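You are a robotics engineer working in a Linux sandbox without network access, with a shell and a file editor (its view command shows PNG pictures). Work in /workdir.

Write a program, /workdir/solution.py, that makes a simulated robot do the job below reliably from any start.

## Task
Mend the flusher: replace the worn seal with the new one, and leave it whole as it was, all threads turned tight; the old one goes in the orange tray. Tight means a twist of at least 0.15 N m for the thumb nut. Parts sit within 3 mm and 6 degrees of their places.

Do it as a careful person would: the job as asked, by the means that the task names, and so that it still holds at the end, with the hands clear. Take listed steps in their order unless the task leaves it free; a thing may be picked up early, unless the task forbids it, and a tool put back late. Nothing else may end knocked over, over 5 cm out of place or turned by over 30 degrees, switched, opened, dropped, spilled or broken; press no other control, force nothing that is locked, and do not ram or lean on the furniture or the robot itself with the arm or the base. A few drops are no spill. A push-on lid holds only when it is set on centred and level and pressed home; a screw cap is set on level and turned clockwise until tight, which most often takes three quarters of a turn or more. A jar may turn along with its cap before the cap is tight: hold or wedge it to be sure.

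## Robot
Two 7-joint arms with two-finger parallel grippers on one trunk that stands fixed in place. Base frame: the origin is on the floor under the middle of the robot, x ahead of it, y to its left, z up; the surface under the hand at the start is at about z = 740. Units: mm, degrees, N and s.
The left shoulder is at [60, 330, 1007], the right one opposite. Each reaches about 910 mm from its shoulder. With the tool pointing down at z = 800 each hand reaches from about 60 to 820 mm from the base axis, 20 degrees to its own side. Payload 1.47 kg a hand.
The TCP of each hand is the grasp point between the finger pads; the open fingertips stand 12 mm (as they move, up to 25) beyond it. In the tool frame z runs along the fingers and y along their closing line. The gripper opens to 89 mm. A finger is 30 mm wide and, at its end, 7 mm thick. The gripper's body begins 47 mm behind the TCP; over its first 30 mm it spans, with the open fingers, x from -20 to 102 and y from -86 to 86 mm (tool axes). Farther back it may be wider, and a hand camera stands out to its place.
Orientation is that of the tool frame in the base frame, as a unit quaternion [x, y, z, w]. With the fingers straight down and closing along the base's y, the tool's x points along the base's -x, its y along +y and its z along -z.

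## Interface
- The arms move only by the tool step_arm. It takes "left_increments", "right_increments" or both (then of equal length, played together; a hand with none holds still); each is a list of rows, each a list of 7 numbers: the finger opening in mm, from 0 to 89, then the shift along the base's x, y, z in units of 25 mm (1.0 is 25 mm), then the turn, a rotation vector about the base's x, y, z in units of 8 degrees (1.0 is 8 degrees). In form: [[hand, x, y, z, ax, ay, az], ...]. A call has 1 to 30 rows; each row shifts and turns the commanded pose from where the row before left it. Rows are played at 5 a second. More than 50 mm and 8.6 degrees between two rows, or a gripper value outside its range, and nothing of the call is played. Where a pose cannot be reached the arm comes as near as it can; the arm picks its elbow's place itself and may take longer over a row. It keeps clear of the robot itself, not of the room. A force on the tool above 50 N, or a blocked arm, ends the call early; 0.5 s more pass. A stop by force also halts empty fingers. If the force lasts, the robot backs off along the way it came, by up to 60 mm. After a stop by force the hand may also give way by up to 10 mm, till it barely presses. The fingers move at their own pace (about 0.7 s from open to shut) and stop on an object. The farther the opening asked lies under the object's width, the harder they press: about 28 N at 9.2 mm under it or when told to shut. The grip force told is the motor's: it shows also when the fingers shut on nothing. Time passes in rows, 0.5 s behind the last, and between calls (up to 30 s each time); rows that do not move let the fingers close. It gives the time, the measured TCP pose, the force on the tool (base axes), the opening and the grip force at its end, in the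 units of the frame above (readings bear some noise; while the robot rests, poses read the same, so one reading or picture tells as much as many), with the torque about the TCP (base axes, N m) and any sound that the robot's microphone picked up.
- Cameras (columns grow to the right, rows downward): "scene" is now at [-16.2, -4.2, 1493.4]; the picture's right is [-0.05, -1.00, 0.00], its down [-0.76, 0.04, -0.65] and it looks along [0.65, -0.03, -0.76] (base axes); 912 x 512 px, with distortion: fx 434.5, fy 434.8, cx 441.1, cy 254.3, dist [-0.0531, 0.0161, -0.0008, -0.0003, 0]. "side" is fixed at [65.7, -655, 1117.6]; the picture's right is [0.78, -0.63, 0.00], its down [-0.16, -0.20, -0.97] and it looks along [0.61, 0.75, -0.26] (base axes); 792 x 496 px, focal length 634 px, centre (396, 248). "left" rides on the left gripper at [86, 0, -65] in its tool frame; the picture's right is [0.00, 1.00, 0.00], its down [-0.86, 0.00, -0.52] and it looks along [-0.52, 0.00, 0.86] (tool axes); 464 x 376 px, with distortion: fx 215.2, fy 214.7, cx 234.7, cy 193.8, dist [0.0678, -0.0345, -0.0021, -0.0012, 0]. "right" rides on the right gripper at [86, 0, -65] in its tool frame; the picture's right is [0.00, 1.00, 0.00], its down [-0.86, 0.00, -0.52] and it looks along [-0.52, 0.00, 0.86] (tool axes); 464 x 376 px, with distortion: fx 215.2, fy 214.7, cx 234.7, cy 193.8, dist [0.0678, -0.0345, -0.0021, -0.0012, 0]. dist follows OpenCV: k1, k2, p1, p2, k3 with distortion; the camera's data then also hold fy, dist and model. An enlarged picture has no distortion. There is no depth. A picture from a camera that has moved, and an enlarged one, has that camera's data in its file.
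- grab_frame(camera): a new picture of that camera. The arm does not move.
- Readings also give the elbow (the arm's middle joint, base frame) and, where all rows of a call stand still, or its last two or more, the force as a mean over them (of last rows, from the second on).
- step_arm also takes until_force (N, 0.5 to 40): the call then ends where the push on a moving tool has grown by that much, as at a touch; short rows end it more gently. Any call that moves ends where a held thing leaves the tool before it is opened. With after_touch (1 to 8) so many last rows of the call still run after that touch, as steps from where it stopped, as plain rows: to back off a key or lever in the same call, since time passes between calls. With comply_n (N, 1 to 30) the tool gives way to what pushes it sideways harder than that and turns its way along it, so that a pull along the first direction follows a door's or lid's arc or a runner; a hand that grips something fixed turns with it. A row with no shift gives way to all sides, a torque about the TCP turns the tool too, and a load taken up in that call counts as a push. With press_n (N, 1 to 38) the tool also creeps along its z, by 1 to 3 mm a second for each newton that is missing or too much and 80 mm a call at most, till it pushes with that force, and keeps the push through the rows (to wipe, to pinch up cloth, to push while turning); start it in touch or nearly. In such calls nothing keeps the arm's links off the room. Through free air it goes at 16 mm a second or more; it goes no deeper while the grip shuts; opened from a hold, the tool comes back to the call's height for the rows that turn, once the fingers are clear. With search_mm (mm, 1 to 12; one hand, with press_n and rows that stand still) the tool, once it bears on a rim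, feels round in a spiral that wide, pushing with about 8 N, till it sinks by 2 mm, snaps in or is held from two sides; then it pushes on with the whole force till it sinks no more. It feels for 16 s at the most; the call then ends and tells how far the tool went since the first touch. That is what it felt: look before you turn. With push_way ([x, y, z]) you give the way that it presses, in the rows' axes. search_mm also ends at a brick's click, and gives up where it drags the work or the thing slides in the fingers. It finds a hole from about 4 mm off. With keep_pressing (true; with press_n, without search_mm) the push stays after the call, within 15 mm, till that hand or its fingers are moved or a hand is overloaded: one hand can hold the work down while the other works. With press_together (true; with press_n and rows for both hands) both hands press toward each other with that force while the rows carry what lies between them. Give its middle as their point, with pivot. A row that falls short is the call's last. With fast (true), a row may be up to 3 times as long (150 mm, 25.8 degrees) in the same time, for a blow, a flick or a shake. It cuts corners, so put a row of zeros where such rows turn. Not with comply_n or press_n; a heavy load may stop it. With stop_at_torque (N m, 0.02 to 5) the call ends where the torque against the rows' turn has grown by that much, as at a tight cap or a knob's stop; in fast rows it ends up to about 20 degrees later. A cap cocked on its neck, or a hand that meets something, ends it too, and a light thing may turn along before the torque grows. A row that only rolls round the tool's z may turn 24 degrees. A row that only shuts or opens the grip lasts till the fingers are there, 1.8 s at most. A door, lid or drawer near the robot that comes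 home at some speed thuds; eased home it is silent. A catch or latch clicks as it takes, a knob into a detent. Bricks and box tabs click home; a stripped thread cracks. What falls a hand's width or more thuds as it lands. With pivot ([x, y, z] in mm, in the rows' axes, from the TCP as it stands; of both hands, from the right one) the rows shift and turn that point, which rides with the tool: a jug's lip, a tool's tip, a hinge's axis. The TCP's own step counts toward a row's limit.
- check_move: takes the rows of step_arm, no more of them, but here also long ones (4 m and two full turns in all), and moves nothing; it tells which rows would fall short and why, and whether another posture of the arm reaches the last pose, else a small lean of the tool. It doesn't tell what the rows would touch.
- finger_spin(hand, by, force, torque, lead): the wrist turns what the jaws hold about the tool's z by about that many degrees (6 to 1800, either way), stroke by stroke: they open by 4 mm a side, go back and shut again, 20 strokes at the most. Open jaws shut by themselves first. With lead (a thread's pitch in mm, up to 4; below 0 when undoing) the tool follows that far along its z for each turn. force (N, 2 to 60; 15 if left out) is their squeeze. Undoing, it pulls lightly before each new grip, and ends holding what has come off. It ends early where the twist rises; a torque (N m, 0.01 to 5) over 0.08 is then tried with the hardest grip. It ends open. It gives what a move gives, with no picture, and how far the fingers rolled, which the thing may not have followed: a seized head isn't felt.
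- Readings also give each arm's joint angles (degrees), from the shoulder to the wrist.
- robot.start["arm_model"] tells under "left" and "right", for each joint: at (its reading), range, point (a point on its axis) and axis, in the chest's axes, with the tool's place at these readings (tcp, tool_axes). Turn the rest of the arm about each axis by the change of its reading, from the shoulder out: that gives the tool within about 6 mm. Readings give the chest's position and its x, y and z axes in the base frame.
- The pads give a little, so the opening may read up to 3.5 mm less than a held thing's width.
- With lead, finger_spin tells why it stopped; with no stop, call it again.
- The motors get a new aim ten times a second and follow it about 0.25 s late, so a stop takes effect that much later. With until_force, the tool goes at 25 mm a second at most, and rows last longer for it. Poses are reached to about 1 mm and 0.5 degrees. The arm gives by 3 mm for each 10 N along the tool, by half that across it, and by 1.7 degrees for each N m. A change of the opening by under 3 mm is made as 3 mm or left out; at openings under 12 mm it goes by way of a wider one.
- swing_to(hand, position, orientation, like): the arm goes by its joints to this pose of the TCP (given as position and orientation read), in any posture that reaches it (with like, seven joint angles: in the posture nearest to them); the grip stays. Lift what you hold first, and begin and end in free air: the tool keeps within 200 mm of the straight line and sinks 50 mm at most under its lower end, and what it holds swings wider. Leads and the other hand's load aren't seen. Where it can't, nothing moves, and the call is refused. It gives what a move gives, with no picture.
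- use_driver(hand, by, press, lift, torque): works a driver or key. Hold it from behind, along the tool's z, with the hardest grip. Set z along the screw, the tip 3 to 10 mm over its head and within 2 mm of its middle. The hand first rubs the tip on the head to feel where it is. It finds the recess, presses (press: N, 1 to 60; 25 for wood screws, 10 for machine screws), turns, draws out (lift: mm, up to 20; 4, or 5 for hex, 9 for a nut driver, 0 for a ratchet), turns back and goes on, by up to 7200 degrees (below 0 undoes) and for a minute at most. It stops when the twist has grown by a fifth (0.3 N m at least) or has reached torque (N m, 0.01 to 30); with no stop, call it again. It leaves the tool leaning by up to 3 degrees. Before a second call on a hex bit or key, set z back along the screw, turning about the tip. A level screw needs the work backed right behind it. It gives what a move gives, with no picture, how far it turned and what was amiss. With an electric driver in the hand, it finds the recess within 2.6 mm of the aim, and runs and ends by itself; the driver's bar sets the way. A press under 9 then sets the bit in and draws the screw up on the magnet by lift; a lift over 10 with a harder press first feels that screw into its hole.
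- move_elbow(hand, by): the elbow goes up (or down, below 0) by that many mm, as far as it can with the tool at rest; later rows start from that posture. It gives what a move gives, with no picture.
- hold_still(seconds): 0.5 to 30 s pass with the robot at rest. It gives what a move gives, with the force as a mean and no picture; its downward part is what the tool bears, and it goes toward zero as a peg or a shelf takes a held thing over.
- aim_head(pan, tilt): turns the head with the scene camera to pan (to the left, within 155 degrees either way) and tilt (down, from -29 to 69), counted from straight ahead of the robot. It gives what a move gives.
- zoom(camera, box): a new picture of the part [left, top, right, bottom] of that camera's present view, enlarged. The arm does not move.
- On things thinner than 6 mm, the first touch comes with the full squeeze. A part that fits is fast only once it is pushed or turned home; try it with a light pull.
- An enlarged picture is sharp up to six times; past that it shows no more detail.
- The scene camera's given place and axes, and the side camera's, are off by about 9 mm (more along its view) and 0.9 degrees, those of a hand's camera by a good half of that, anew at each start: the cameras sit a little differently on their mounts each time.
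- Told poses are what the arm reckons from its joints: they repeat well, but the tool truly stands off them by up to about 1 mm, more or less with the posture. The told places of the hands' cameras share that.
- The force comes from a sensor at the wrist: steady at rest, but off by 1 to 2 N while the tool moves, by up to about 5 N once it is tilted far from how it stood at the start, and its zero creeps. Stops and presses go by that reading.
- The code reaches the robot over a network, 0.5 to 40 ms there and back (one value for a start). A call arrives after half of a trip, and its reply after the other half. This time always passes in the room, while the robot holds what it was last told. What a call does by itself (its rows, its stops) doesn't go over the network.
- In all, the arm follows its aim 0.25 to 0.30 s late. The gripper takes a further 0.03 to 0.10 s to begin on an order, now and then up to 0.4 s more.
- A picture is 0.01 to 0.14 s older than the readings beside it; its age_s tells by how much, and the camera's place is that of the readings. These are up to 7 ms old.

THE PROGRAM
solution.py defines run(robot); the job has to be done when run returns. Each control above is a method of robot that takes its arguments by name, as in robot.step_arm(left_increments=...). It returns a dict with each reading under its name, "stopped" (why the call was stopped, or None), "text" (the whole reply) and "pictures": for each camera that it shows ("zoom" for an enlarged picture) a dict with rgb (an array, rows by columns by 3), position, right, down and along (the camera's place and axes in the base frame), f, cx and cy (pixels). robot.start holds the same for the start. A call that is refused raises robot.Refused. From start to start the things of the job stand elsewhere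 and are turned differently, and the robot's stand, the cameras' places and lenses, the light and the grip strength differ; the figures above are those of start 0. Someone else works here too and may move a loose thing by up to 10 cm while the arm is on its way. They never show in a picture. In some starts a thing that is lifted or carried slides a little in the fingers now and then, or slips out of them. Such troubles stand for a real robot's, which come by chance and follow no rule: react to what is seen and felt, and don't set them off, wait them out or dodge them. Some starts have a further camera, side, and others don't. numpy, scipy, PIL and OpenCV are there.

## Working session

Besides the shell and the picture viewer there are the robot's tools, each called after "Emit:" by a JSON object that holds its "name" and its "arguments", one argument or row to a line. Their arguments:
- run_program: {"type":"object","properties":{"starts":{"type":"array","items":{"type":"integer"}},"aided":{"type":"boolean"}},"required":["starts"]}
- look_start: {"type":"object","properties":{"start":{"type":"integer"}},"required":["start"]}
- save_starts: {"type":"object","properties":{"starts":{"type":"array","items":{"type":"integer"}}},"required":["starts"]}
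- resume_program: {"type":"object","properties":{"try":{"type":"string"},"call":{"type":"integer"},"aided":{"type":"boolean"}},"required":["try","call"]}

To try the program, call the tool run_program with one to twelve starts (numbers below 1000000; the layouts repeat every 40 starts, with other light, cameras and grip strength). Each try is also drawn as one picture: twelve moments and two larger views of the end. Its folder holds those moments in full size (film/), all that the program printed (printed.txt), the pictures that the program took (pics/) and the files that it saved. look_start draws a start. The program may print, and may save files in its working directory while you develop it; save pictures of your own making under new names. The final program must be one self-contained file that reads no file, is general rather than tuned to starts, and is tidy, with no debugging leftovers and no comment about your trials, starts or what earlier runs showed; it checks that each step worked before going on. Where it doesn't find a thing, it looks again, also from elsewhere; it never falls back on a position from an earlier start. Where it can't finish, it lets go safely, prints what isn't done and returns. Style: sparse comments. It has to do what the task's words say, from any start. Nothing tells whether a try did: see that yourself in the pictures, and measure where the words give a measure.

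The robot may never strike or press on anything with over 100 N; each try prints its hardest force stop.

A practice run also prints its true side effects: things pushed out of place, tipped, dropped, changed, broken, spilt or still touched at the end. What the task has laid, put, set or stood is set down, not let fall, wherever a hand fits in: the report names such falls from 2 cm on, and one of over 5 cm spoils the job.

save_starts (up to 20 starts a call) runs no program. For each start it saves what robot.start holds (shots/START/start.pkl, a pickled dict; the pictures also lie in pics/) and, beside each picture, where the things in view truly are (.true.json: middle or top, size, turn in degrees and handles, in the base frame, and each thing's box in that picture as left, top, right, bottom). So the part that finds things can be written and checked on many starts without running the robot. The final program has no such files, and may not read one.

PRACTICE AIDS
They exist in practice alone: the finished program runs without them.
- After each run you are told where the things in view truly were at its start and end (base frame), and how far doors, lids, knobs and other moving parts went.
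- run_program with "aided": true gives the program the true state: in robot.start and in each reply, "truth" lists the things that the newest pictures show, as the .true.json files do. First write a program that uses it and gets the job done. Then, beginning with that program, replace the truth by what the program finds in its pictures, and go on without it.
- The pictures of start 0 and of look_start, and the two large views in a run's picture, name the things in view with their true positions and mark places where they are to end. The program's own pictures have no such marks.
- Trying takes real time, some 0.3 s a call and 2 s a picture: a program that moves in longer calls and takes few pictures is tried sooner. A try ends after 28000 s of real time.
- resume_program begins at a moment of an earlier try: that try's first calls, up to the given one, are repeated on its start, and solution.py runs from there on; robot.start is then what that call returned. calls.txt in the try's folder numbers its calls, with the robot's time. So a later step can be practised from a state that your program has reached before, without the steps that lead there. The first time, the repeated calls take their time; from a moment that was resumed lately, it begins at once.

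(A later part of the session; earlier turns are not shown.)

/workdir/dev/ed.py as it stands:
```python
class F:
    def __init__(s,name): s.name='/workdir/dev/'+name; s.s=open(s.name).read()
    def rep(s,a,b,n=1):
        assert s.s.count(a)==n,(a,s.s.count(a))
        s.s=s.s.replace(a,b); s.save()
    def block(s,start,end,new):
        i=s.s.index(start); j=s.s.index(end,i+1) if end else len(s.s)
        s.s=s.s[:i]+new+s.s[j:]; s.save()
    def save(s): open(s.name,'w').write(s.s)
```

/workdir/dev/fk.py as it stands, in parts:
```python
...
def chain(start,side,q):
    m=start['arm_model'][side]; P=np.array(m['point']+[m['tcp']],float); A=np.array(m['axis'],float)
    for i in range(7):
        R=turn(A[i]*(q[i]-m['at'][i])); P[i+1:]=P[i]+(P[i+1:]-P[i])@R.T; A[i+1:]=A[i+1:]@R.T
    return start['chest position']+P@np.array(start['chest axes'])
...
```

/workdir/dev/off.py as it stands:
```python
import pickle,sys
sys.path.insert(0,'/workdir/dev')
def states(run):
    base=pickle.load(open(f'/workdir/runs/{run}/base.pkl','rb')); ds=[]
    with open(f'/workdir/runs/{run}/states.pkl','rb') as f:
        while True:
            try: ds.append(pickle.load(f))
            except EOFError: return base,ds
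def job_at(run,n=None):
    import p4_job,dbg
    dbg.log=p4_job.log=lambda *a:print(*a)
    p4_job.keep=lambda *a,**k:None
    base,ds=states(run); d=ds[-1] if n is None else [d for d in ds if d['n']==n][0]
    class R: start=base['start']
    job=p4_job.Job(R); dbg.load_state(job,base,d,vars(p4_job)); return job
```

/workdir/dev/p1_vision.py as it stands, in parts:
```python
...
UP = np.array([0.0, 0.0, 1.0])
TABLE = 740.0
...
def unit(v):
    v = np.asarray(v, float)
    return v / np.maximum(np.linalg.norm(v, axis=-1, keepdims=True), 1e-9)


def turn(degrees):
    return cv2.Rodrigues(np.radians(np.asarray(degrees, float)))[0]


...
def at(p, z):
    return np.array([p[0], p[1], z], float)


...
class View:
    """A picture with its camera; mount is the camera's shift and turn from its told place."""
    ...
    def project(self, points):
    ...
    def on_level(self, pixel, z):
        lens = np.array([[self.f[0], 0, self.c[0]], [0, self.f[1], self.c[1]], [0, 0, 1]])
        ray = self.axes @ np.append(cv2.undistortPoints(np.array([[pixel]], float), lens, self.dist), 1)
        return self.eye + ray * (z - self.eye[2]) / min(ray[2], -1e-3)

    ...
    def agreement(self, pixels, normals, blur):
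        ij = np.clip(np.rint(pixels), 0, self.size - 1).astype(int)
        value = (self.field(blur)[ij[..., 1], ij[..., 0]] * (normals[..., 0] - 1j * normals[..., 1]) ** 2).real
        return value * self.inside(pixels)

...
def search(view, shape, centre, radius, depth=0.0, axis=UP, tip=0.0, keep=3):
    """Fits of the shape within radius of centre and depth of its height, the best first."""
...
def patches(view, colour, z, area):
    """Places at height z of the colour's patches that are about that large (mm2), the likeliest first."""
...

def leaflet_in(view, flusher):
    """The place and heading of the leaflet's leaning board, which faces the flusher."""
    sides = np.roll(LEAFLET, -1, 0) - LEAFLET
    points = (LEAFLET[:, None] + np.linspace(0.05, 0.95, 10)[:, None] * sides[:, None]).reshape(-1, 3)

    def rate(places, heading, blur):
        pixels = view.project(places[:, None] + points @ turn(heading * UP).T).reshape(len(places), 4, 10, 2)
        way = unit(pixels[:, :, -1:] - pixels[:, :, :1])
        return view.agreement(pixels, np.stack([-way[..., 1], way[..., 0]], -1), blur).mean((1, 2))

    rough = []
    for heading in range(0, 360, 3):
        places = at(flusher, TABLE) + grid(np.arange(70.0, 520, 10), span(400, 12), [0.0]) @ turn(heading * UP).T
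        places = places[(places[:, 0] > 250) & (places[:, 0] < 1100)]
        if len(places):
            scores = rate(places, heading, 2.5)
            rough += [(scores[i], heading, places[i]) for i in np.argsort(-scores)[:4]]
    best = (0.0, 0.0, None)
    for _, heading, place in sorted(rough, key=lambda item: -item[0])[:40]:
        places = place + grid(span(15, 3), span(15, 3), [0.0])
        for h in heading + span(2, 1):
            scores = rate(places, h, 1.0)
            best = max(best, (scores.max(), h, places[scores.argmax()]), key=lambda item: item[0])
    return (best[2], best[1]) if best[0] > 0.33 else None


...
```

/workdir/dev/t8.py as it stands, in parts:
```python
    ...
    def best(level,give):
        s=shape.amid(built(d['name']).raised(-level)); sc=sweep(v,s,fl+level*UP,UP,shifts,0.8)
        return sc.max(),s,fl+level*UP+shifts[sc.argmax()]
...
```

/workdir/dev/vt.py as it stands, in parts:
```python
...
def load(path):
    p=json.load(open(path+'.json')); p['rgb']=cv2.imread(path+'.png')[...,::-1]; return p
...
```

Emit:
{"name": "run_program", "arguments": {
  "starts": [354],
  "aided": true
}}

```text
start 354: the program ran to its end; ended at 1032 s after 477 calls; force stops 0; side effects: none; picture: runs/061_start354/film.png
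truly, at the start (base frame, mm): valve seat middle [662.0, -174.0, 813.0], turned 117.0 degrees; new seal middle [633.0, -403.0, 757.0], turned 84.0 degrees; valve cage middle [662.0, -174.0, 816.0], turned 117.0 degrees; thumb nut middle [662.0, -174.0, 864.0], turned 117.0 degrees; rod cap middle [662.0, -174.0, 884.0], turned 117.0 degrees; worn seal middle [662.0, -174.0, 793.0], turned 117.0 degrees; orange tray top [627.0, 151.0, 744.0], turned 116.0 degrees; flusher leaflet middle [422.0, -182.0, 873.0], turned 92.0 degrees; scrap tray middle [627.0, 151.0, 752.0], turned 116.0 degrees
truly, at the end (base frame, mm): valve seat middle [661.0, -174.0, 813.0], turned 118.0 degrees; new seal middle [661.0, -174.0, 793.0], turned 104.0 degrees; lift tube middle [661.0, -173.0, 823.0], turned 121.0 degrees; valve cage middle [661.0, -173.0, 816.0], turned 117.0 degrees; thumb nut middle [661.0, -174.0, 864.0], turned 105.0 degrees; rod cap middle [661.0, -174.0, 884.0], turned 120.0 degrees; worn seal middle [628.0, 154.0, 747.0], turned 123.0 degrees; orange tray top [627.0, 151.0, 744.0], turned 116.0 degrees; flusher leaflet middle [420.0, -182.0, 873.0], turned 91.0 degrees
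Trying again: something is in the hand's way.
The thumb nut is tight at 0.30 N m.
```

```bash
cd /workdir; cp dev/final_059.py solution.py; grep -n -B12 -A8 TROUBLE runs/061_start354/log.txt | cut -c1-260; cd dev; PYTHONPATH=.:$PYTHONPATH python3 fk.py 061_start354
```

```text
133-[325 686s]   grip valve cage 57.1 [ 0.4 -0.3  0. ]
134-[326 687s] STEP ['float'] ['valve cage']
135-[330 691s]   flusher 4 [0.66, 0.42, 0.35] err [-0.3  0.2]
136-[331 691s]   rod (0.74, ([-0.2, -0.1,  0. ]), 'err [-0.5  0. ]')
137-[332 691s]   hold valve cage 0.67 [ 0.2 -0.1  0. ] | 0.68 [ 0.1 -0.2  0. ] [ 0.   0.1 -0. ]  true err [-1.1  0.5  0.6]
138-[339 704s]    caught valve cage -2.6 [0. 0. 0.] [0.6 0.2 0. ] [ 0.1 -0.2 -0.8]
139-[342 708s]    on valve cage 0.3 [ 0.  -0.2  0.2]
140-[344 713s] STEP ['valve cage'] []
141-[347 715s]   flusher 4 [0.66, 0.66, 0.66] err [-0.4  0.1]
142-[348 715s]   rod (0.54, ([-0., -0.,  0.]), 'err [-0.5  0. ]')
143-[348 715s]   level valve cage 0.73 0.75 [ 0.5  0.6 -0. ] home
144-[348 715s] STEP ['valve cage'] []
145:[351 723s] TROUBLE something is in the hand's way
146-[351 723s] STEP ['valve cage'] []
147-[355 730s]   spot thumb nut 8 1 (0.6, (0.0), ([0., 0., 1.]), 'err [-0.9  0.8  0. ]')
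148-[358 735s]   grip thumb nut 28.8 [-0.1  0.   0. ]
149-[359 736s] STEP ['valve cage'] ['thumb nut']
150-[364 742s]   flusher 4 [0.67, 0.66, 0.66] err [-0.5  0.1]
151-[365 742s]   rod (0.61, ([-0. , -0.1,  0. ]), 'err [-0.5 -0. ]')
152-[366 742s]   hold thumb nut 0.65 [-0.6 -0.4 -0.1] | 0.66 [-0.4 -0.4 -0.3] [0.1 0.  0. ]  true err [-1.4 -0.2 -0. ]
153-[371 750s]    on thumb nut -0.6 [ 0.2 -0.1  0. ]
061_start354
   67 ('fore', np.float64(0.0)) 202 485.8 step_arm left n24 g64 d[  -0.1    0.1 -116.3] p[659.2, -168.8, 811.6] F[-0.5, -0.7, -0.2] T[0.06, -0.07, 0.09] w64.1 j[ 19.  59.  27.  73. -16.  22. -19.] None []
   67 ('fore', np.float64(0.0)) 204 488.3 step_arm left n2 g36 d[ 0.  -0.   1.5] p[658.6, -169.3, 813.0] F[-1.2, -0.7, -0.5] T[0.05, -0.06, 0.08] w42.8 j[ 19.  59.  27.  73. -16.  22. -19.] None []
   67 ('fore', np.float64(1.0)) 203 487.3 step_arm left n1 g36 d[0. 0. 0.] p[658.7, -169.4, 812.6] F[-3.1, 0.0, 2.0] T[0.08, 0.04, 0.04] w42.8 j[ 19.  59.  28.  73. -16.  22. -19.] None []
   67 ('fore', np.float64(1.0)) 205 491.2 step_arm left n22 g36 d[  0.   0. 109.] p[658.9, -169.7, 864.7] F[-1.6, -1.2, 0.3] T[0.02, -0.07, 0.09] w42.8 j[ 18.  54.  29.  73. -15.  26. -18.] stopped in row 12 (left hand): t
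   86 ('fore', np.float64(0.0)) 266 595.4 step_arm right n13 g40 d[  0.   -0.1 -61.2] p[690.1, -49.5, 787.9] F[0.2, 0.0, -0.1] T[-0.01, 0.05, -0.03] w39.5 j[ 37.  59. -24.  60.  22.  65.  -9.] None []
   86 ('fore', np.float64(0.0)) 267 596.6 step_arm right n1 g12 d[0. 0. 0.] p[690.0, -49.6, 787.6] F[0.2, 0.0, -0.1] T[-0.01, 0.05, -0.03] w22.7 j[ 37.  59. -24.  60.  22.  65.  -9.] None []
   86 ('fore', np.float64(1.0)) 268 597.8 step_arm right n3 g12 d[ 0.  0. 30.] p[689.6, -50.7, 818.3] F[0.0, 0.0, -0.4] T[-0.01, 0.02, -0.03] w22.7 j[ 37.  57. -24.  59.  21.  68.  -9.] None []
```

```bash
cd /workdir; grep -n "^34[4-9]\|^35[0-9]\|^36[01]" runs/061_start354/trace.txt | cut -c1-260; grep "^12[0-9] \|^13[0-9] " runs/061_start354/trace.txt | cut -c1-220; cd dev; cat > t26.py <<'E'
import off,fk,numpy as np,pickle,re
from p4_job import *
np.set_printoptions(precision=0,suppress=True,linewidth=200)
run='061_start354'
base,ds=off.states(run)
job=off.job_at(run,348)
print(job.leaflet.min(0), job.leaflet.max(0), job.nut.base)
tree=cKDTree(job.leaflet)
for l in open(f'/workdir/runs/{run}/trace.txt'):
    if 348<=int(l.split()[0])<=356:
        q=np.array(re.search(r'j\[(.*?)\]',l).group(1).split(),float)
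        P=fk.chain(base['start'],'right',q); print(l.split()[0],P[3:],[round(tree.query(np.linspace(P[a],P[b],10))[0].min()) for a,b in((3,5),(5,6),(6,7))])
E
PYTHONPATH=.:$PYTHONPATH python3 t26.py
```

```text
277:344 712.9 step_arm right n16 g74 d[ 0.   0.  79.3] p[660.3, -173.0, 927.2] F[0.0, -0.2, 0.0] T[0.02, 0.01, -0.04] w74.5 j[ 36.  35. -30.  79.  18.  71. -10.] None []
278:345 713.7 step_arm right n1 g74 d[ 0.9  0.3 -0.3] p[661.0, -173.0, 926.0] F[0.1, -0.2, 0.0] T[0.03, 0.04, -0.04] w74.5 j[ 37.  35. -30.  80.  18.  70. -10.] None []
279:346 714.8 hold_still right n1 g0 d[0 0 0] p[661.0, -173.0, 926.0] F[0.1, -0.3, -0.1] T[0.03, 0.04, -0.04] w74.5 j[ 37.  35. -30.  80.  18.  70. -10.] None []
280:349 718.4 step_arm right n8 g45 d[-210.6 -247.4    0. ] p[451.5, -419.4, 926.2] F[0.1, -0.2, -0.2] T[0.03, 0.03, -0.04] w45.1 j[ 36. -15. -47. 135. -14.  56.  14.] None []
281:350 720.2 step_arm right n20 g45 d[ -1.4  -1.  -96.7] p[451.3, -419.8, 906.8] F[0.0, -0.2, -0.1] T[0.02, 0.01, -0.04] w45.1 j[ 36. -13. -48. 137. -12.  53.  13.] stopped in row 6 (right hand): the force on the tool changed by as much as was asked; the comm
282:351 722.8 step_arm right n6 g45 d[ 0.  0. 30.] p[450.2, -420.0, 937.2] F[0.2, 0.0, -0.1] T[0.0, 0.04, -0.04] w45.1 j[ 35. -16. -45. 134. -14.  58.  14.] None []
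283:352 723.6 step_arm right n1 g45 d[ -0.6 -35.4   0. ] p[449.3, -455.5, 936.9] F[0.2, 0.2, 0.1] T[-0.01, 0.05, -0.03] w45.1 j[ 33. -15. -48. 132. -13.  58.  11.] None []
284:353 728.8 step_arm right n23 g45 d[  -0.2  -35.3 -107.3] p[449.1, -489.8, 828.7] F[0.0, -0.2, 0.1] T[0.04, 0.01, -0.03] w45.1 j[ 31.   6. -53. 138.   8.  39.  -6.] None []
285:354 729.8 hold_still right n1 g0 d[0 0 0] p[449.4, -489.8, 828.9] F[-0.1, -0.3, 0.1] T[0.04, 0.01, -0.03] w45.1 j[ 31.   6. -53. 138.   8.  39.  -6.] None []
286:356 730.8 step_arm right n1 g45 d[0.2 0.1 0. ] p[449.4, -489.9, 828.9] F[0.0, -0.2, -0.1] T[0.03, 0.01, -0.02] w45.1 j[ 31.   6. -53. 138.   8.  39.  -6.] None []
287:357 733.9 step_arm right n13 g45 d[  0.2  -0.1 -61.7] p[449.4, -489.8, 767.3] F[-0.1, -0.1, 0.0] T[0.02, 0.0, -0.03] w45.1 j[ 25.  19. -45. 138.  27.  31. -19.] None []
288:358 734.9 step_arm right n1 g17 d[0. 0. 0.] p[449.4, -489.8, 767.3] F[-0.1, 0.0, 0.0] T[0.0, 0.0, -0.04] w28.8 j[ 25.  19. -45. 138.  27.  31. -20.] None []
289:359 736.1 step_arm right n3 g17 d[ 0.  0. 30.] p[449.4, -490.0, 797.8] F[0.0, -0.1, 0.1] T[0.01, 0.03, -0.04] w28.8 j[ 29.  13. -51. 138.  18.  35. -13.] None []
290:360 737.5 step_arm right n4 g17 d[ 0.  0. 90.] p[450.0, -490.2, 888.2] F[0.3, -0.3, 0.1] T[0.05, 0.03, -0.03] w28.8 j[ 34.  -5. -56. 134.  -6.  49.   5.] None []
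291:361 739.5 step_arm right n7 g17 d[ 93.  155.4  37.6] p[543.4, -334.4, 925.1] F[0.0, -0.4, 0.0] T[0.05, 0.01, -0.02] w28.8 j[ 42.   7. -44. 118.   6.  57.  -1.] None []
120 349.5 step_arm right n4 g46 d[ 52.4 -87.6   0. ] p[712.7, -260.4, 997.6] F[0.0, -0.2, -0.6] T[0.02, -0.01, -0.01] w57.1 j[ 1. 41.  9. 54. -6. 85.  2.] None []
121 356.1 step_arm right n30 g46 d[  16.8  -28.3 -145. ] p[730.7, -287.4, 854.3] F[0.1, -0.3, -0.3] T[0.05, 0.01, -0.01] w57.1 j[-1. 47.  7. 67. -6. 66.  3.] None []
122 357.1 step_arm right n2 g46 d[-0.8 -2.6 -7.2] p[729.6, -290.5, 846.7] F[0.2, -0.2, -0.6] T[0.02, 0.04, -0.02] w57.1 j[-1. 47.  7. 68. -6. 64.  3.] None []
123 358.1 hold_still right n1 g0 d[0 0 0] p[729.4, -290.3, 846.6] F[0.2, -0.2, -0.6] T[0.03, 0.03, -0.01] w57.1 j[-1. 47.  7. 68. -6. 65.  3.] None []
125 359.3 step_arm right n1 g46 d[ 0.  -0.1 -5. ] p[729.4, -290.4, 841.0] F[0.1, -0.2, -0.6] T[0.01, 0.01, -0.01] w57.1 j[-1. 48.  7. 68. -6. 64.  3.] None []
126 360.7 step_arm right n4 g46 d[  0.1   0.1 -16.7] p[729.7, -290.2, 824.4] F[0.1, -0.2, -0.5] T[0.02, 0.02, -0.01] w57.1 j[-1. 49.  7. 69. -6. 62.  3.] None []
127 364.0 step_arm right n23 g46 d[  0.   0. -27.] p[730.1, -290.0, 811.9] F[0.2, -0.4, 0.3] T[0.06, 0.02, -0.01] w57.1 j[-1. 50.  7. 70. -6. 61.  3.] stopped in row 14 (right hand): the force on the tool changed by as m
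128 365.0 step_arm right n1 g72 d[0. 0. 0.] p[730.1, -289.9, 811.9] F[0.0, -0.2, 0.0] T[0.04, 0.01, -0.02] w72.5 j[-1. 50.  7. 70. -6. 61.  3.] None []
129 366.5 step_arm right n5 g72 d[ 0.  0. 62.] p[729.8, -290.4, 873.5] F[-0.1, -0.3, -0.4] T[0.04, -0.01, -0.01] w72.5 j[-1. 46.  7. 66. -6. 68.  3.] None []
130 367.6 hold_still right n1 g0 d[0 0 0] p[729.9, -290.5, 873.7] F[-0.1, -0.2, -0.1] T[0.02, -0.01, -0.01] w72.5 j[-1. 46.  7. 66. -6. 68.  3.] None []
132 368.8 step_arm right n2 g60 d[-17.4  29.3  54. ] p[712.5, -261.5, 927.1] F[0.2, -0.6, -0.5] T[0.09, 0.04, -0.01] w60.5 j[ 1. 40.  8. 66. -5. 74.  2.] None []
133 369.9 step_arm right n3 g60 d[-52.3  87.9   0.2] p[660.0, -174.5, 927.7] F[0.3, -0.8, -0.2] T[0.09, 0.05, -0.02] w60.5 j[ 6. 32. 12. 81. -6. 68.  4.] None []
134 371.0 hold_still right n1 g0 d[0 0 0] p[660.4, -173.2, 928.5] F[0.1, -0.4, -0.1] T[0.05, 0.02, -0.02] w60.5 j[ 6. 32. 12. 80. -6. 68.  4.] None []
137 372.3 step_arm right n1 g60 d[0.2 0.3 0. ] p[660.4, -173.2, 928.5] F[0.1, -0.5, -0.1] T[0.07, 0.02, -0.01] w60.5 j[ 6. 32. 12. 80. -6. 68.  4.] None []
138 376.3 step_arm right n17 g60 d[  0.    0.  -84.3] p[660.4, -173.2, 842.7] F[-0.1, -0.2, -0.1] T[0.02, 0.0, -0.02] w60.5 j[ 6. 37. 11. 87. -7. 57.  4.] None []
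139 377.6 step_arm right n1 g32 d[0. 0. 0.] p[660.5, -173.2, 842.7] F[0.0, -0.3, -0.1] T[0.04, 0.01, -0.01] w43.1 j[ 6. 37. 11. 87. -7. 57.  4.] None []
survey right at [ 660. -173.  740.] at [ 632. -403.  754.] at [628. 154. 744.] None
[ 302. -305.  740.] [ 523.  152. 1012.] [ 450. -490.  740.]
349 [[  49. -385. 1299.]
 [ 374. -417. 1171.]
 [ 374. -417. 1171.]
 [ 450. -421. 1074.]
 [ 450. -423.  924.]] [195, 155, 124]
350 [[  57. -380. 1300.]
 [ 373. -417. 1151.]
 [ 373. -417. 1151.]
 [ 448. -422. 1054.]
 [ 446. -422.  904.]] [180, 146, 121]
351 [[  44. -386. 1299.]
 [ 374. -414. 1182.]
 [ 374. -414. 1182.]
 [ 450. -417. 1085.]
 [ 451. -419.  936.]] [203, 157, 122]
352 [[  46. -385. 1299.]
 [ 373. -444. 1186.]
 [ 373. -444. 1186.]
 [ 450. -454. 1090.]
 [ 452. -454.  941.]] [224, 187, 157]
353 [[ 135. -334. 1295.]
 [ 381. -453. 1075.]
 [ 381. -453. 1075.]
 [ 448. -488.  978.]
 [ 447. -487.  828.]] [162, 162, 187]
354 [[ 135. -334. 1295.]
 [ 381. -453. 1075.]
 [ 381. -453. 1075.]
 [ 448. -488.  978.]
 [ 447. -487.  828.]] [162, 162, 187]
356 [[ 135. -334. 1295.]
 [ 381. -453. 1075.]
 [ 381. -453. 1075.]
 [ 448. -488.  978.]
 [ 447. -487.  828.]] [162, 162, 187]
```

```bash
cd /workdir/dev; cat lib.py | head -60; cat layouts.py | head -50; cat mk_real.py; ls ../runs/060_start354/pics | grep scene; ls ../shots | tr '\n' ' '
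```

```text
import numpy as np, cv2, pickle
from scipy.spatial.transform import Rotation as Rot
np.set_printoptions(precision=2,suppress=True,linewidth=200)
R0=np.diag([-1.,1,-1])
def down(yaw,tilt=0): return Rot.from_euler('z',yaw,degrees=True).as_matrix()@R0@Rot.from_euler('y',tilt,degrees=True).as_matrix()
class A:
    def __init__(s,robot,h):
        s.r=robot;s.h=h;s.last=robot.start;s.g=robot.start.get(h+'_gripper_width',89)
    def up(s,r,tag=''):
        s.last=r
        h=s.h
        extra=[l for l in r['text'].split('\n') if not l.startswith(('left_','right_','chest','head','time_s','stopped')) and 'allow a turn' not in l]
        print(tag,'t',r['time_s'],'p',s.p,'F',s.F,'T',r[h+'_wrist_torque'],'w',s.w,r[h+'_gripper_force'],'j7',r[h+'_joint angles'][6],r['stopped'],extra)
        return r
    p=property(lambda s:np.array(s.last[s.h+'_position']))
    R=property(lambda s:Rot.from_quat(s.last[s.h+'_orientation']).as_matrix())
    F=property(lambda s:np.array(s.last[s.h+'_ft_force']))
    w=property(lambda s:s.last[s.h+'_gripper_width'])
    def rows(s,rows,tag='',**k):
        return s.up(s.r.step_arm(**{s.h+'_increments':[[float(x) for x in r] for r in rows]},**k),tag)
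    def rel(s,d,rv=(0,0,0),step=30,g=None,tag='',n=None,**k):
        if g is not None:s.g=g
        d=np.array(d,float);rv=np.array(rv,float)
        n=n or int(max(1,np.ceil(np.linalg.norm(d)/step),np.ceil(np.linalg.norm(rv)/8)))
        for i in range(0,n,30):
            r=s.rows([[s.g,*(d/n/25),*(rv/n/8)]]*min(30,n-i),tag,**k)
            if r['stopped']:break
        return r
    def go(s,p,R=None,**k):
        rv=np.zeros(3) if R is None else Rot.from_matrix(R@s.R.T).as_rotvec(degrees=True)
        return s.rel(np.array(p)-s.p,rv,**k)
    def grip(s,g,tag='grip'):
        s.g=g; return s.rows([[g,0,0,0,0,0,0]],tag)
    def truth(s,r=None,names=None):
        for t in (r or s.last).get('truth',[]):
            if names is None or any(n in t['name'] for n in names): print('    ',t['name'],t.get('centre',t.get('top')),t['size'],t['yaw'],t.get('tilt'),t.get('foot_top_z'))
def proj(pic,P):
    d=np.array(P,float)-pic['position']
    return np.array([pic['cx']+pic['f']*(d@pic['right'])/(d@pic['along']),pic['cy']+pic['f']*(d@pic['down'])/(d@pic['along'])])
def zoom(robot,cam,P,rad):
    pic=robot.grab_frame(camera=cam)['pictures'][cam]
    c=proj(pic,P); h=rad*pic['f']/((np.array(P)-pic['position'])@pic['along'])
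    H,W=pic['rgb'].shape[:2]
    w=h*W/H
    return robot.zoom(camera=cam,box=[int(max(0,c[0]-w)),int(max(0,c[1]-h)),int(min(W,c[0]+w)),int(min(H,c[1]+h))])
import pickle,glob,json
from p3_plan import *
out={}
for s in range(40):
    st=pickle.load(open(f'/workdir/shots/{s}/start.pkl','rb'))
    th={}
    for f in glob.glob(f'/workdir/shots/{s}/pics/*.true.json'):
        for t in json.load(open(f))['things']: th[t['name']]=t
    fl=at(th['valve seat']['centre'],TABLE)
    b=leaflet_in(View(st['pictures']['scene']),fl)
    l=th.get('flusher leaflet')
    if l:
        h=l['yaw']+90; print(s,b,end=' -> ')
        b=(at(l['centre'],TABLE)-92*turn(h*UP)[:,0],h)
    print(s,b)
    st['pictures']={k:dict(v,rgb=np.zeros_like(v['rgb'])) for k,v in st['pictures'].items() if k in('left','right')}
    out[s]=dict(start=st,flusher=fl,seal=at(th['new seal']['centre'],754),tray=at(th['orange tray']['top'],744),board=b)
pickle.dump(out,open('layouts.pkl','wb'))
from vt import *
from p1_vision import *
from multiprocessing import Pool
def one(d):
    try: f=[x for x in sorted(glob.glob(d+'/pics/*_scene.json')) if '000_' not in x][0][:-5]
    except IndexError: return
    v=View(load(f)); fl=patches(v,'blue',TABLE+80,4300)
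    if fl: return int(d.split('_start')[1]),(bare_table(v,fl[0]),leaflet_in(v,fl[0]))
if __name__=='__main__':
    ds=sorted(glob.glob('../runs/02[4567]_start*')+glob.glob('../runs/04[789]_*')+glob.glob('../runs/05*'))
    with Pool(2) as P: R=dict(filter(None,P.map(one,ds,1)))
    pickle.dump(R,open('real.pkl','wb')); print(len(R),sorted(R),[s for s in R if R[s][1] is None])
    print(sorted((int((t[1]>38).sum()),s) for s,(t,b) in R.items())[:8])
000_scene.json
000_scene.png
007_scene.json
007_scene.png
0 1 10 11 12 13 14 15 16 17 18 19 2 20 21 22 23 24 25 26 27 28 29 3 30 31 32 33 34 35 36 37 38 39 4 5 6 7 8 9 
```

```bash
cd /workdir/dev; cat > ev_leaf.py <<'E'
from vt import *
from p1_vision import *
from multiprocessing import Pool
np.set_printoptions(precision=0,suppress=True,linewidth=200)
L=pickle.load(open('layouts.pkl','rb'))
def pics():
    seen={}
    for d in sorted(glob.glob('../runs/0*_start*')):
        s=int(d.split('_start')[1])
        fs=[x for x in sorted(glob.glob(d+'/pics/*_scene.json')) if '000_' not in x and int(x.split('/')[-1][:3])<12]
        if fs and int(d.split('/')[-1][:3])>=24: seen[s]=fs[0][:-5]
    return sorted(seen.items(),key=lambda kv:(kv[0]%40,kv[0]))
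def one(s,f):
    v=View(load(f)); lay=L[s%40]; b=leaflet_in(v,lay['flusher']); t=lay['board']
    if b is None: return s,None
    return s,((b[0]-t[0])@turn(t[1]*UP))[:2],(b[1]-t[1]+180)%360-180,t[0][:2],round(t[1])
if __name__=='__main__':
    with Pool(2) as P: R=P.starmap(one,pics(),1)
    print(len(R))
    for r in R:
        if r[1] is None or np.abs(r[1]).max()>14 or abs(r[2])>3 or r[3][0]<500: print(r[0]%40,*r)
E
time PYTHONPATH=.:$PYTHONPATH python3 ev_leaf.py
```

```text
139
0 80 [ 11. -23.] -2.0 [802.  73.] 353
0 120 [20. -1.] -2.0 [802.  73.] 353
0 360 [ -1. -21.] -2.0 [802.  73.] 353
1 121 [  4. -26.] -1.0 [795.  12.] 4
1 201 [-26.   4.] -5.0 [795.  12.] 4
1 361 [-18.   2.] -1.0 [795.  12.] 4
2 82 [-64.   8.] -1.0 [810. 170.] 0
2 122 [  3. -18.] 2.0 [810. 170.] 0
2 362 [17. 18.] 1.0 [810. 170.] 0
3 83 [-53.  -9.] -5.0 [867. 100.] 3
3 123 [-36.  -3.] -2.0 [867. 100.] 3
3 323 [27.  6.] -1.0 [867. 100.] 3
3 363 [-30.  -9.] -3.0 [867. 100.] 3
4 324 [-35.   8.] 0.0 [800.  34.] 355
5 85 [61.  5.] 0.0 [833. 142.] 351
5 325 [24. 22.] 1.0 [833. 142.] 351
6 86 [ 21. -28.] 1.0 [901. 195.] 2
6 326 [ 67. -24.] 2.0 [901. 195.] 2
7 127 [-38.  -6.] 1.0 [817.  78.] 355
7 327 [ 17. -14.] 4.0 [817.  78.] 355
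8 128 [ 4. 22.] 1.0 [845. 154.] 0
8 208 [-63.  23.] -1.0 [845. 154.] 0
8 328 [-52.  18.] -1.0 [845. 154.] 0
9 129 [-63.  -7.] 1.0 [813. 214.] 356
9 329 [-24. -28.] 0.0 [813. 214.] 356
10 50 [23. 23.] 0.0 [ 535. -153.] 183
10 90 [-22. -12.] 1.0 [ 535. -153.] 183
11 131 [-34.  12.] -2.0 [810. 170.] 0
11 331 [-27.  -6.] -3.0 [810. 170.] 0
12 132 [21. -2.] -1.0 [797.   6.] 7
12 332 [38. -2.] -1.0 [797.   6.] 7
13 53 [ 3. 17.] 0.0 [ 539. -143.] 179
13 173 [-10. -19.] 2.0 [ 539. -143.] 179
13 213 [-15.  -3.] -1.0 [ 539. -143.] 179
14 54 [ 52. -85.] 1.0 [810. 170.] 0
14 134 [ 86. -75.] 2.0 [810. 170.] 0
15 135 [6. 4.] -4.0 [793. 238.] 4
16 96 [18.  9.] 1.0 [833. 216.] 352
17 217 [-16.   7.] 2.0 [806. 222.] 357
18 98 [ 122. -443.] -4.0 [867. 187.] 4
18 138 [ 13. -16.] 0.0 [867. 187.] 4
19 99 [70. 30.] -1.0 [781. 135.] 354
19 139 [73. 45.] -2.0 [781. 135.] 354
20 140 [ 31. -17.] 1.0 [801.  93.] 2
20 300 [ 30. -27.] 2.0 [801.  93.] 2
20 340 [ 11. -23.] 3.0 [801.  93.] 2
21 141 [ 57. -22.] -3.0 [809. 205.] 1
21 341 [ 14. -39.] -3.0 [809. 205.] 1
22 62 [-40.   1.] 0.0 [859. 167.] 5
22 222 [-33.  -1.] -1.0 [859. 167.] 5
22 302 [-42.  16.] 0.0 [859. 167.] 5
22 342 [-41. -17.] 0.0 [859. 167.] 5
23 63 [-16.  30.] -1.0 [875. 113.] 358
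23 143 [-15.  -1.] -1.0 [875. 113.] 358
23 303 [-43.   3.] -6.0 [875. 113.] 358
23 343 [30. 18.] -3.0 [875. 113.] 358
24 144 [-26.  50.] -3.0 [810. 170.] 0
24 224 [-38.  42.] -5.0 [810. 170.] 0
24 304 [-33.  44.] -4.0 [810. 170.] 0
24 344 [-53.  45.] -4.0 [810. 170.] 0
25 105 [33. -5.] 1.0 [736. 196.] 7
25 145 [55. -2.] 0.0 [736. 196.] 7
25 305 [ 28. -24.] 1.0 [736. 196.] 7
25 345 [14. 18.] 1.0 [736. 196.] 7
26 66 [-16.  -3.] 0.0 [912. 201.] 1
26 146 [-48. -14.] 0.0 [912. 201.] 1
26 306 [43. -5.] -1.0 [912. 201.] 1
27 67 [-39.  23.] 1.0 [908. 120.] 358
27 147 [-73.  16.] 1.0 [908. 120.] 358
27 307 [-16.  15.] 1.0 [908. 120.] 358
27 347 [-24.   5.] 4.0 [908. 120.] 358
28 68 [-16.  11.] 0.0 [854.  71.] 356
28 148 [-4. 20.] 2.0 [854.  71.] 356
28 348 [-45. -19.] 1.0 [854.  71.] 356
29 149 [-49. -13.] -1.0 [833.  53.] 353
29 349 [24.  4.] 1.0 [833.  53.] 353
30 110 [ 2. 17.] -8.0 [810. 170.] 0
30 150 [43.  8.] -7.0 [810. 170.] 0
30 190 [ -7. -21.] -11.0 [810. 170.] 0
30 310 [16. 11.] -9.0 [810. 170.] 0
30 350 [ 12. -17.] -9.0 [810. 170.] 0
31 71 [-20.  38.] 0.0 [775.  89.] 353
31 151 [52. 31.] -2.0 [775.  89.] 353
31 311 [12. 30.] 1.0 [775.  89.] 353
31 351 [12. 22.] 1.0 [775.  89.] 353
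32 72 [-2. 18.] -1.0 [797. 109.] 1
32 152 [19. 20.] -3.0 [797. 109.] 1
32 352 [-14.  18.] -1.0 [797. 109.] 1
33 153 [53.  9.] 1.0 [745.   5.] 357
33 353 [40. 21.] 0.0 [745.   5.] 357
34 114 [ -15. -115.] -3.0 [ 514. -179.] 182
34 194 [ -10. -106.] 0.0 [ 514. -179.] 182
34 234 [-15.   2.] 0.0 [ 514. -179.] 182
34 314 [-24.  -6.] 1.0 [ 514. -179.] 182
34 354 [   4. -105.] 0.0 [ 514. -179.] 182
35 155 [  -0. -102.] -1.0 [ 512. -154.] 182
35 235 [  -7. -119.] -2.0 [ 512. -154.] 182
35 315 [25.  9.] 0.0 [ 512. -154.] 182
36 76 [ 1. 15.] 1.0 [751.  96.] 358
36 156 [10. 15.] 1.0 [751.  96.] 358
36 356 [0. 3.] 4.0 [751.  96.] 358
37 157 [-31.  15.] 1.0 [824.  46.] -2
37 357 [-27.   3.] 0.0 [824.  46.] -2
38 158 [-14. -16.] -1.0 [ 527. -222.] 178
38 318 [-17.  -1.] 0.0 [ 527. -222.] 178
39 79 [28. 20.] -2.0 [797. 162.] 352
39 159 [51. 28.] -2.0 [797. 162.] 352
39 359 [69. 34.] -1.0 [797. 162.] 352
real	1m38.683s
user	3m1.366s
sys	0m3.001s
```

View /workdir/runs/060_start354/pics/007_scene.png

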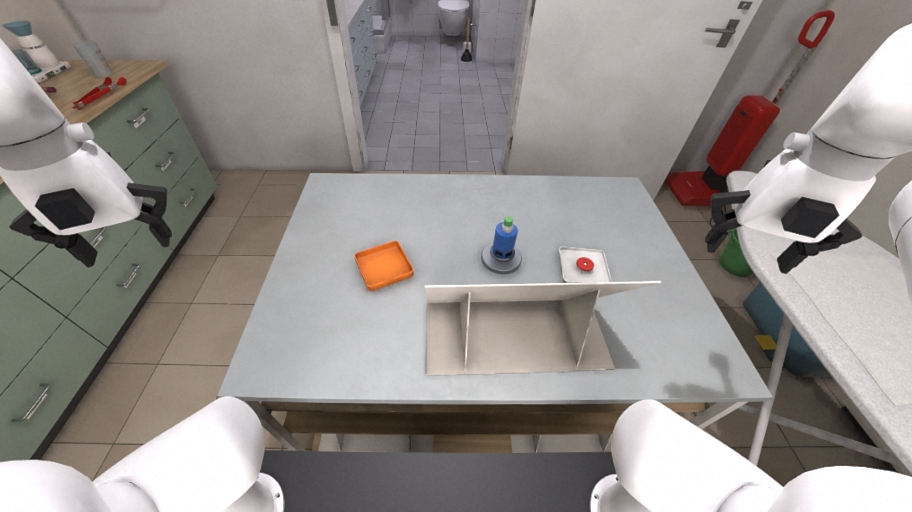

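```bash
cd /workdir/dev; cat > t27.py <<'E'
from vt import *
from p1_vision import *
np.set_printoptions(precision=0,suppress=True,linewidth=200)
L=pickle.load(open('layouts.pkl','rb'))
import json
for f in glob.glob('../shots/34/pics/*scene.true.json')+glob.glob('../shots/10/pics/*scene.true.json'):
    print([t for t in json.load(open(f))['things'] if 'leaflet' in t['name']])
v=View(load('../runs/060_start354/pics/007_scene')); t=L[34]['board']; R=turn(t[1]*UP)
for n,px,z in(('back l',(427,374),0),('back r',(612,369.5),0),('rib l',(466,368),2),('rib r',(583,366),2),('top l',(425.5,287),264),('top r',(660,282),264),('foot l',(428,302),2),('foot r',(597,298),2)):
    print(n,(v.on_level(px,TABLE+z)-t[0])@R)
im=cv2.imread('../runs/060_start354/pics/007_scene.png')[260:400,400:690]
ims=[cv2.resize(im,None,fx=4,fy=4,interpolation=cv2.INTER_CUBIC)]
cv2.imwrite('v.png',ims[0])
E
PYTHONPATH=.:$PYTHONPATH python3 t27.py; ls ../shots/10/pics ../shots/34/pics ../shots/13/pics
```

```text
[{'name': 'flusher leaflet', 'centre': [422.0, -182.0, 873.0], 'size': [420.0, 193.0, 265.0], 'yaw': 92.0, 'tilt': 0, 'foot_top_z': [740.0, 1005.0], 'box': [408, 274, 710, 408]}]
[{'name': 'flusher leaflet', 'centre': [443.0, -158.0, 873.0], 'size': [420.0, 193.0, 265.0], 'yaw': 93.0, 'tilt': 0, 'foot_top_z': [740.0, 1005.0], 'box': [435, 285, 673, 378]}]
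back l [ 192. -216.    0.]
back r [198. 193.   0.]
rib l [ 182. -130.    2.]
rib r [188. 130.   2.]
top l [ 154. -210.  264.]
top r [158. 197. 264.]
foot l [   4. -211.    2.]
foot r [  8. 219.   2.]
../shots/10/pics:
000_left.json
000_left.png
000_left.true.json
000_right.json
000_right.png
000_right.true.json
000_scene.json
000_scene.png
000_scene.true.json
000_side.json
000_side.png
000_side.true.json

../shots/13/pics:
000_left.json
000_left.png
000_left.true.json
000_right.json
000_right.png
000_right.true.json
000_scene.json
000_scene.png
000_scene.true.json
000_side.json
000_side.png
000_side.true.json

../shots/34/pics:
000_left.json
000_left.png
000_left.true.json
000_right.json
000_right.png
000_right.true.json
000_scene.json
000_scene.png
000_scene.true.json
000_side.json
000_side.png
000_side.true.json
```

View /workdir/dev/v.png

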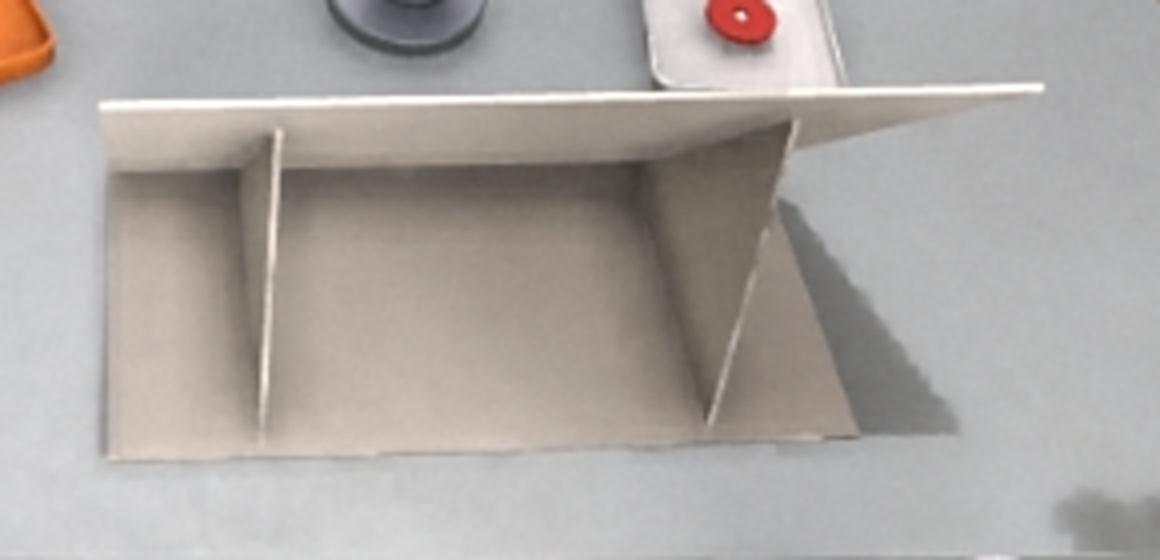

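```bash
cd /workdir/dev; cat >> t27.py <<'E'
for px,y in(((469.5,293),-128),((599.2,290),128)):
    for z in (150,170,190,210,230): print(z,(v.on_level(px,TABLE+z)-t[0])@R)
E
PYTHONPATH=.:$PYTHONPATH python3 t27.py | tail -10; grep -n "LEAFLET" p*.py
```

```text
150 [  87. -123.  150.]
170 [ 101. -126.  170.]
190 [ 116. -128.  190.]
210 [ 130. -130.  210.]
230 [ 144. -133.  230.]
150 [ 89. 149. 150.]
170 [104. 137. 170.]
190 [118. 126. 190.]
210 [132. 114. 210.]
230 [147. 103. 230.]
p1_vision.py:397:LEAFLET = np.array([[0, -210, 2], [0, 210, 2], [152, 210, 264], [152, -210, 264]], float)
p1_vision.py:402:    sides = np.roll(LEAFLET, -1, 0) - LEAFLET
p1_vision.py:403:    points = (LEAFLET[:, None] + np.linspace(0.05, 0.95, 10)[:, None] * sides[:, None]).reshape(-1, 3)
```

```bash
cd /workdir/dev; PYTHONPATH=. python3 - <<'E'
from ed import F
f=F('p1_vision.py')
f.block("LEAFLET = np.array","    rough = []",'''# the edges of the leaflet's leaning board, and those of its stand, which show from behind
BOARD = [[(0, -210, 2), (0, 210, 2)], [(152, -210, 264), (152, 210, 264)],
         [(0, -210, 2), (152, -210, 264)], [(0, 210, 2), (152, 210, 264)]]
PROPS = [[(193, -210, 2), (193, 210, 2)], [(20, -210, 2), (193, -210, 2)], [(20, 210, 2), (193, 210, 2)],
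         [(187, -126, 2), (109, -126, 185)], [(187, 126, 2), (109, 126, 185)]]


def leaflet_in(view, flusher):
    """The place and heading of the leaflet's board, which faces the flusher."""

    def rate(places, heading, blur):
        ends = np.array(BOARD + PROPS * (120 < heading < 240), float)
        points = np.linspace(ends[:, 0], ends[:, 1], 12, axis=1)[:, 1:-1] @ turn(heading * UP).T
        pixels = view.project(places[:, None, None] + points)
        way = unit(pixels[:, :, -1:] - pixels[:, :, :1])
        return view.agreement(pixels, np.stack([-way[..., 1], way[..., 0]], -1), blur).mean((1, 2))

''')
f.rep("PROPS * (120 < heading < 240)","PROPS * bool(120 < heading < 240)")
f.rep("    return (best[2], best[1]) if best[0] > 0.33 else None","    SCORE[:] = [best[0]]  #D\n    return (best[2], best[1]) if best[0] > 0.33 else None")
f.rep("def leaflet_in(view, flusher):","SCORE = []  #D\ndef leaflet_in(view, flusher):")
E
cat > ev_leaf.py <<'E'
from vt import *
import p1_vision
from p1_vision import *
from multiprocessing import Pool
np.set_printoptions(precision=0,suppress=True,linewidth=200)
L=pickle.load(open('layouts.pkl','rb'))
def pics():
    seen={}
    for d in sorted(glob.glob('../runs/0*_start*')):
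        s=int(d.split('_start')[1])
        fs=[x for x in sorted(glob.glob(d+'/pics/*_scene.json')) if '000_' not in x and int(x.split('/')[-1][:3])<12]
        if fs and int(d.split('/')[-1][:3])>=24: seen[s]=fs[0][:-5]
    return sorted(seen.items(),key=lambda kv:(kv[0]%40,kv[0]))
def one(s,f):
    v=View(load(f)); lay=L[s%40]; fl=patches(v,'blue',TABLE+80,4300); fl=at(fl[0],TABLE) if fl else lay['flusher']
    b=leaflet_in(v,fl); t=lay['board']
    return s,b,t,p1_vision.SCORE[0],fl-lay['flusher'],f
if __name__=='__main__':
    with Pool(2) as P: R=P.starmap(one,pics(),1)
    pickle.dump(R,open('leaf.pkl','wb'))
    for s,b,t,sc,fe,f in R:
        if b is None: print(s,None,sc); continue
        e=(b[0]-t[0])[:2]
        if t[0][0]<600 or sc<0.5 or np.abs(e).max()>80: print(s%40,s,e,(b[1]-t[1]+180)%360-180,round(sc,2),'flusher err',fe[:2])
E
time PYTHONPATH=.:$PYTHONPATH python3 ev_leaf.py
```

```text
10 50 [-22. -24.] 0.0 0.84 flusher err [-38. -25.]
10 90 [21.  8.] 1.0 0.61 flusher err [18.  9.]
10 130 [-4. 12.] -1.0 0.74 flusher err [-27.  14.]
10 170 [ 9. -4.] 1.0 0.84 flusher err [-3. -3.]
10 210 [-9.  0.] 0.0 0.81 flusher err [-28.  -1.]
10 330 [10. -4.] 0.0 0.78 flusher err [-10.  -3.]
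13 53 [ -6. -10.] 0.0 0.68 flusher err [-25. -13.]
13 133 [-1. -7.] 0.0 0.72 flusher err [-8. -7.]
13 173 [10. 19.] 1.0 0.82 flusher err [-1. 25.]
13 213 [16.  2.] -1.0 0.76 flusher err [3. 5.]
13 333 [-6. -8.] 0.0 0.74 flusher err [-15.  -6.]
14 54 [ 50. -83.] 0.0 0.91 flusher err [-20. -23.]
14 134 [ 82. -74.] 1.0 0.89 flusher err [  2. -11.]
18 98 [-84. -25.] 3.0 0.7 flusher err [-39. -13.]
34 114 [10. 11.] -2.0 0.65 flusher err [-8. 13.]
34 154 [ -3. -11.] -1.0 0.81 flusher err [-11. -10.]
34 194 [8. 5.] 0.0 0.68 flusher err [-9.  8.]
34 234 [14. -2.] 0.0 0.87 flusher err [4. 1.]
34 274 [ 8. -6.] 1.0 0.78 flusher err [-3. -4.]
34 314 [25.  6.] 0.0 0.83 flusher err [13. 11.]
34 354 [-2.  1.] -2.0 0.66 flusher err [-27.  11.]
35 155 [  2. -10.] 0.0 0.68 flusher err [-22.  -8.]
35 235 [ 2. -3.] 0.0 0.76 flusher err [-9. -0.]
35 315 [-22.  -6.] -1.0 0.78 flusher err [-47.  -2.]
35 355 [2. 2.] -1.0 0.8 flusher err [-18.   4.]
38 158 [14. 16.] -1.0 0.68 flusher err [-5. 20.]
38 198 [-4. -3.] 0.0 0.8 flusher err [-27.   3.]
38 238 [-2. -5.] 0.0 0.73 flusher err [-18.  -0.]
38 318 [17. -1.] -1.0 0.64 flusher err [17.  0.]
38 358 [14.  1.] -1.0 0.74 flusher err [-4.  4.]
real	2m12.389s
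user	4m2.518s
sys	0m14.890s
```

```bash
cd /workdir/dev; cat > t28.py <<'E'
from vt import *
from p1_vision import *
np.set_printoptions(precision=1,suppress=True,linewidth=200)
L=pickle.load(open('layouts.pkl','rb')); R=pickle.load(open('leaf.pkl','rb'))
views=[View(load(r[5])) for r in R]
for z in (80,72,66):
    fe=np.array([at(patches(v,'blue',TABLE+z,4300)[0],TABLE)-L[r[0]%40]['flusher'] for v,r in zip(views,R)])[:,:2]
    back=np.array([r[2][0][0]<600 for r in R]); le=np.array([(r[1][0]-r[2][0])[:2] for r in R])
    print(z,'flusher mean',fe.mean(0),'sd',fe.std(0),'max',np.linalg.norm(fe,axis=1).max().round())
    print('   rear raw rms',np.sqrt((le[back]**2).mean(0)),'corrected',np.sqrt(((le-fe)[back]**2).mean(0)),np.abs((le-fe)[back]).max(0))
    lay=np.array([r[0]%40 for r in R])
    def spread(e): return np.sqrt(np.mean(np.vstack([(e[lay==k]-e[lay==k].mean(0))**2 for k in set(lay[~back])]),0))
    print('   front spread raw',spread(le),'corrected',spread(le-fe))
E
PYTHONPATH=.:$PYTHONPATH python3 t28.py
```

```text
80 flusher mean [-10.4  -1.1] sd [15.2 10.5] max 54.0
   rear raw rms [12.1  9.1] corrected [16.7  3.5] [25.1 10.2]
   front spread raw [20.3  9.7] corrected [9.6 4.3]
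72 flusher mean [-3.2  0.2] sd [15.5 10.4] max 46.0
   rear raw rms [12.1  9.1] corrected [9.9 2.6] [17.6  8.3]
   front spread raw [20.3  9.7] corrected [9.5 4.3]
66 flusher mean [2.2 1.1] sd [15.7 10.5] max 40.0
   rear raw rms [12.1  9.1] corrected [7.  2.5] [15.7  6.8]
   front spread raw [20.3  9.7] corrected [9.4 4.3]
```

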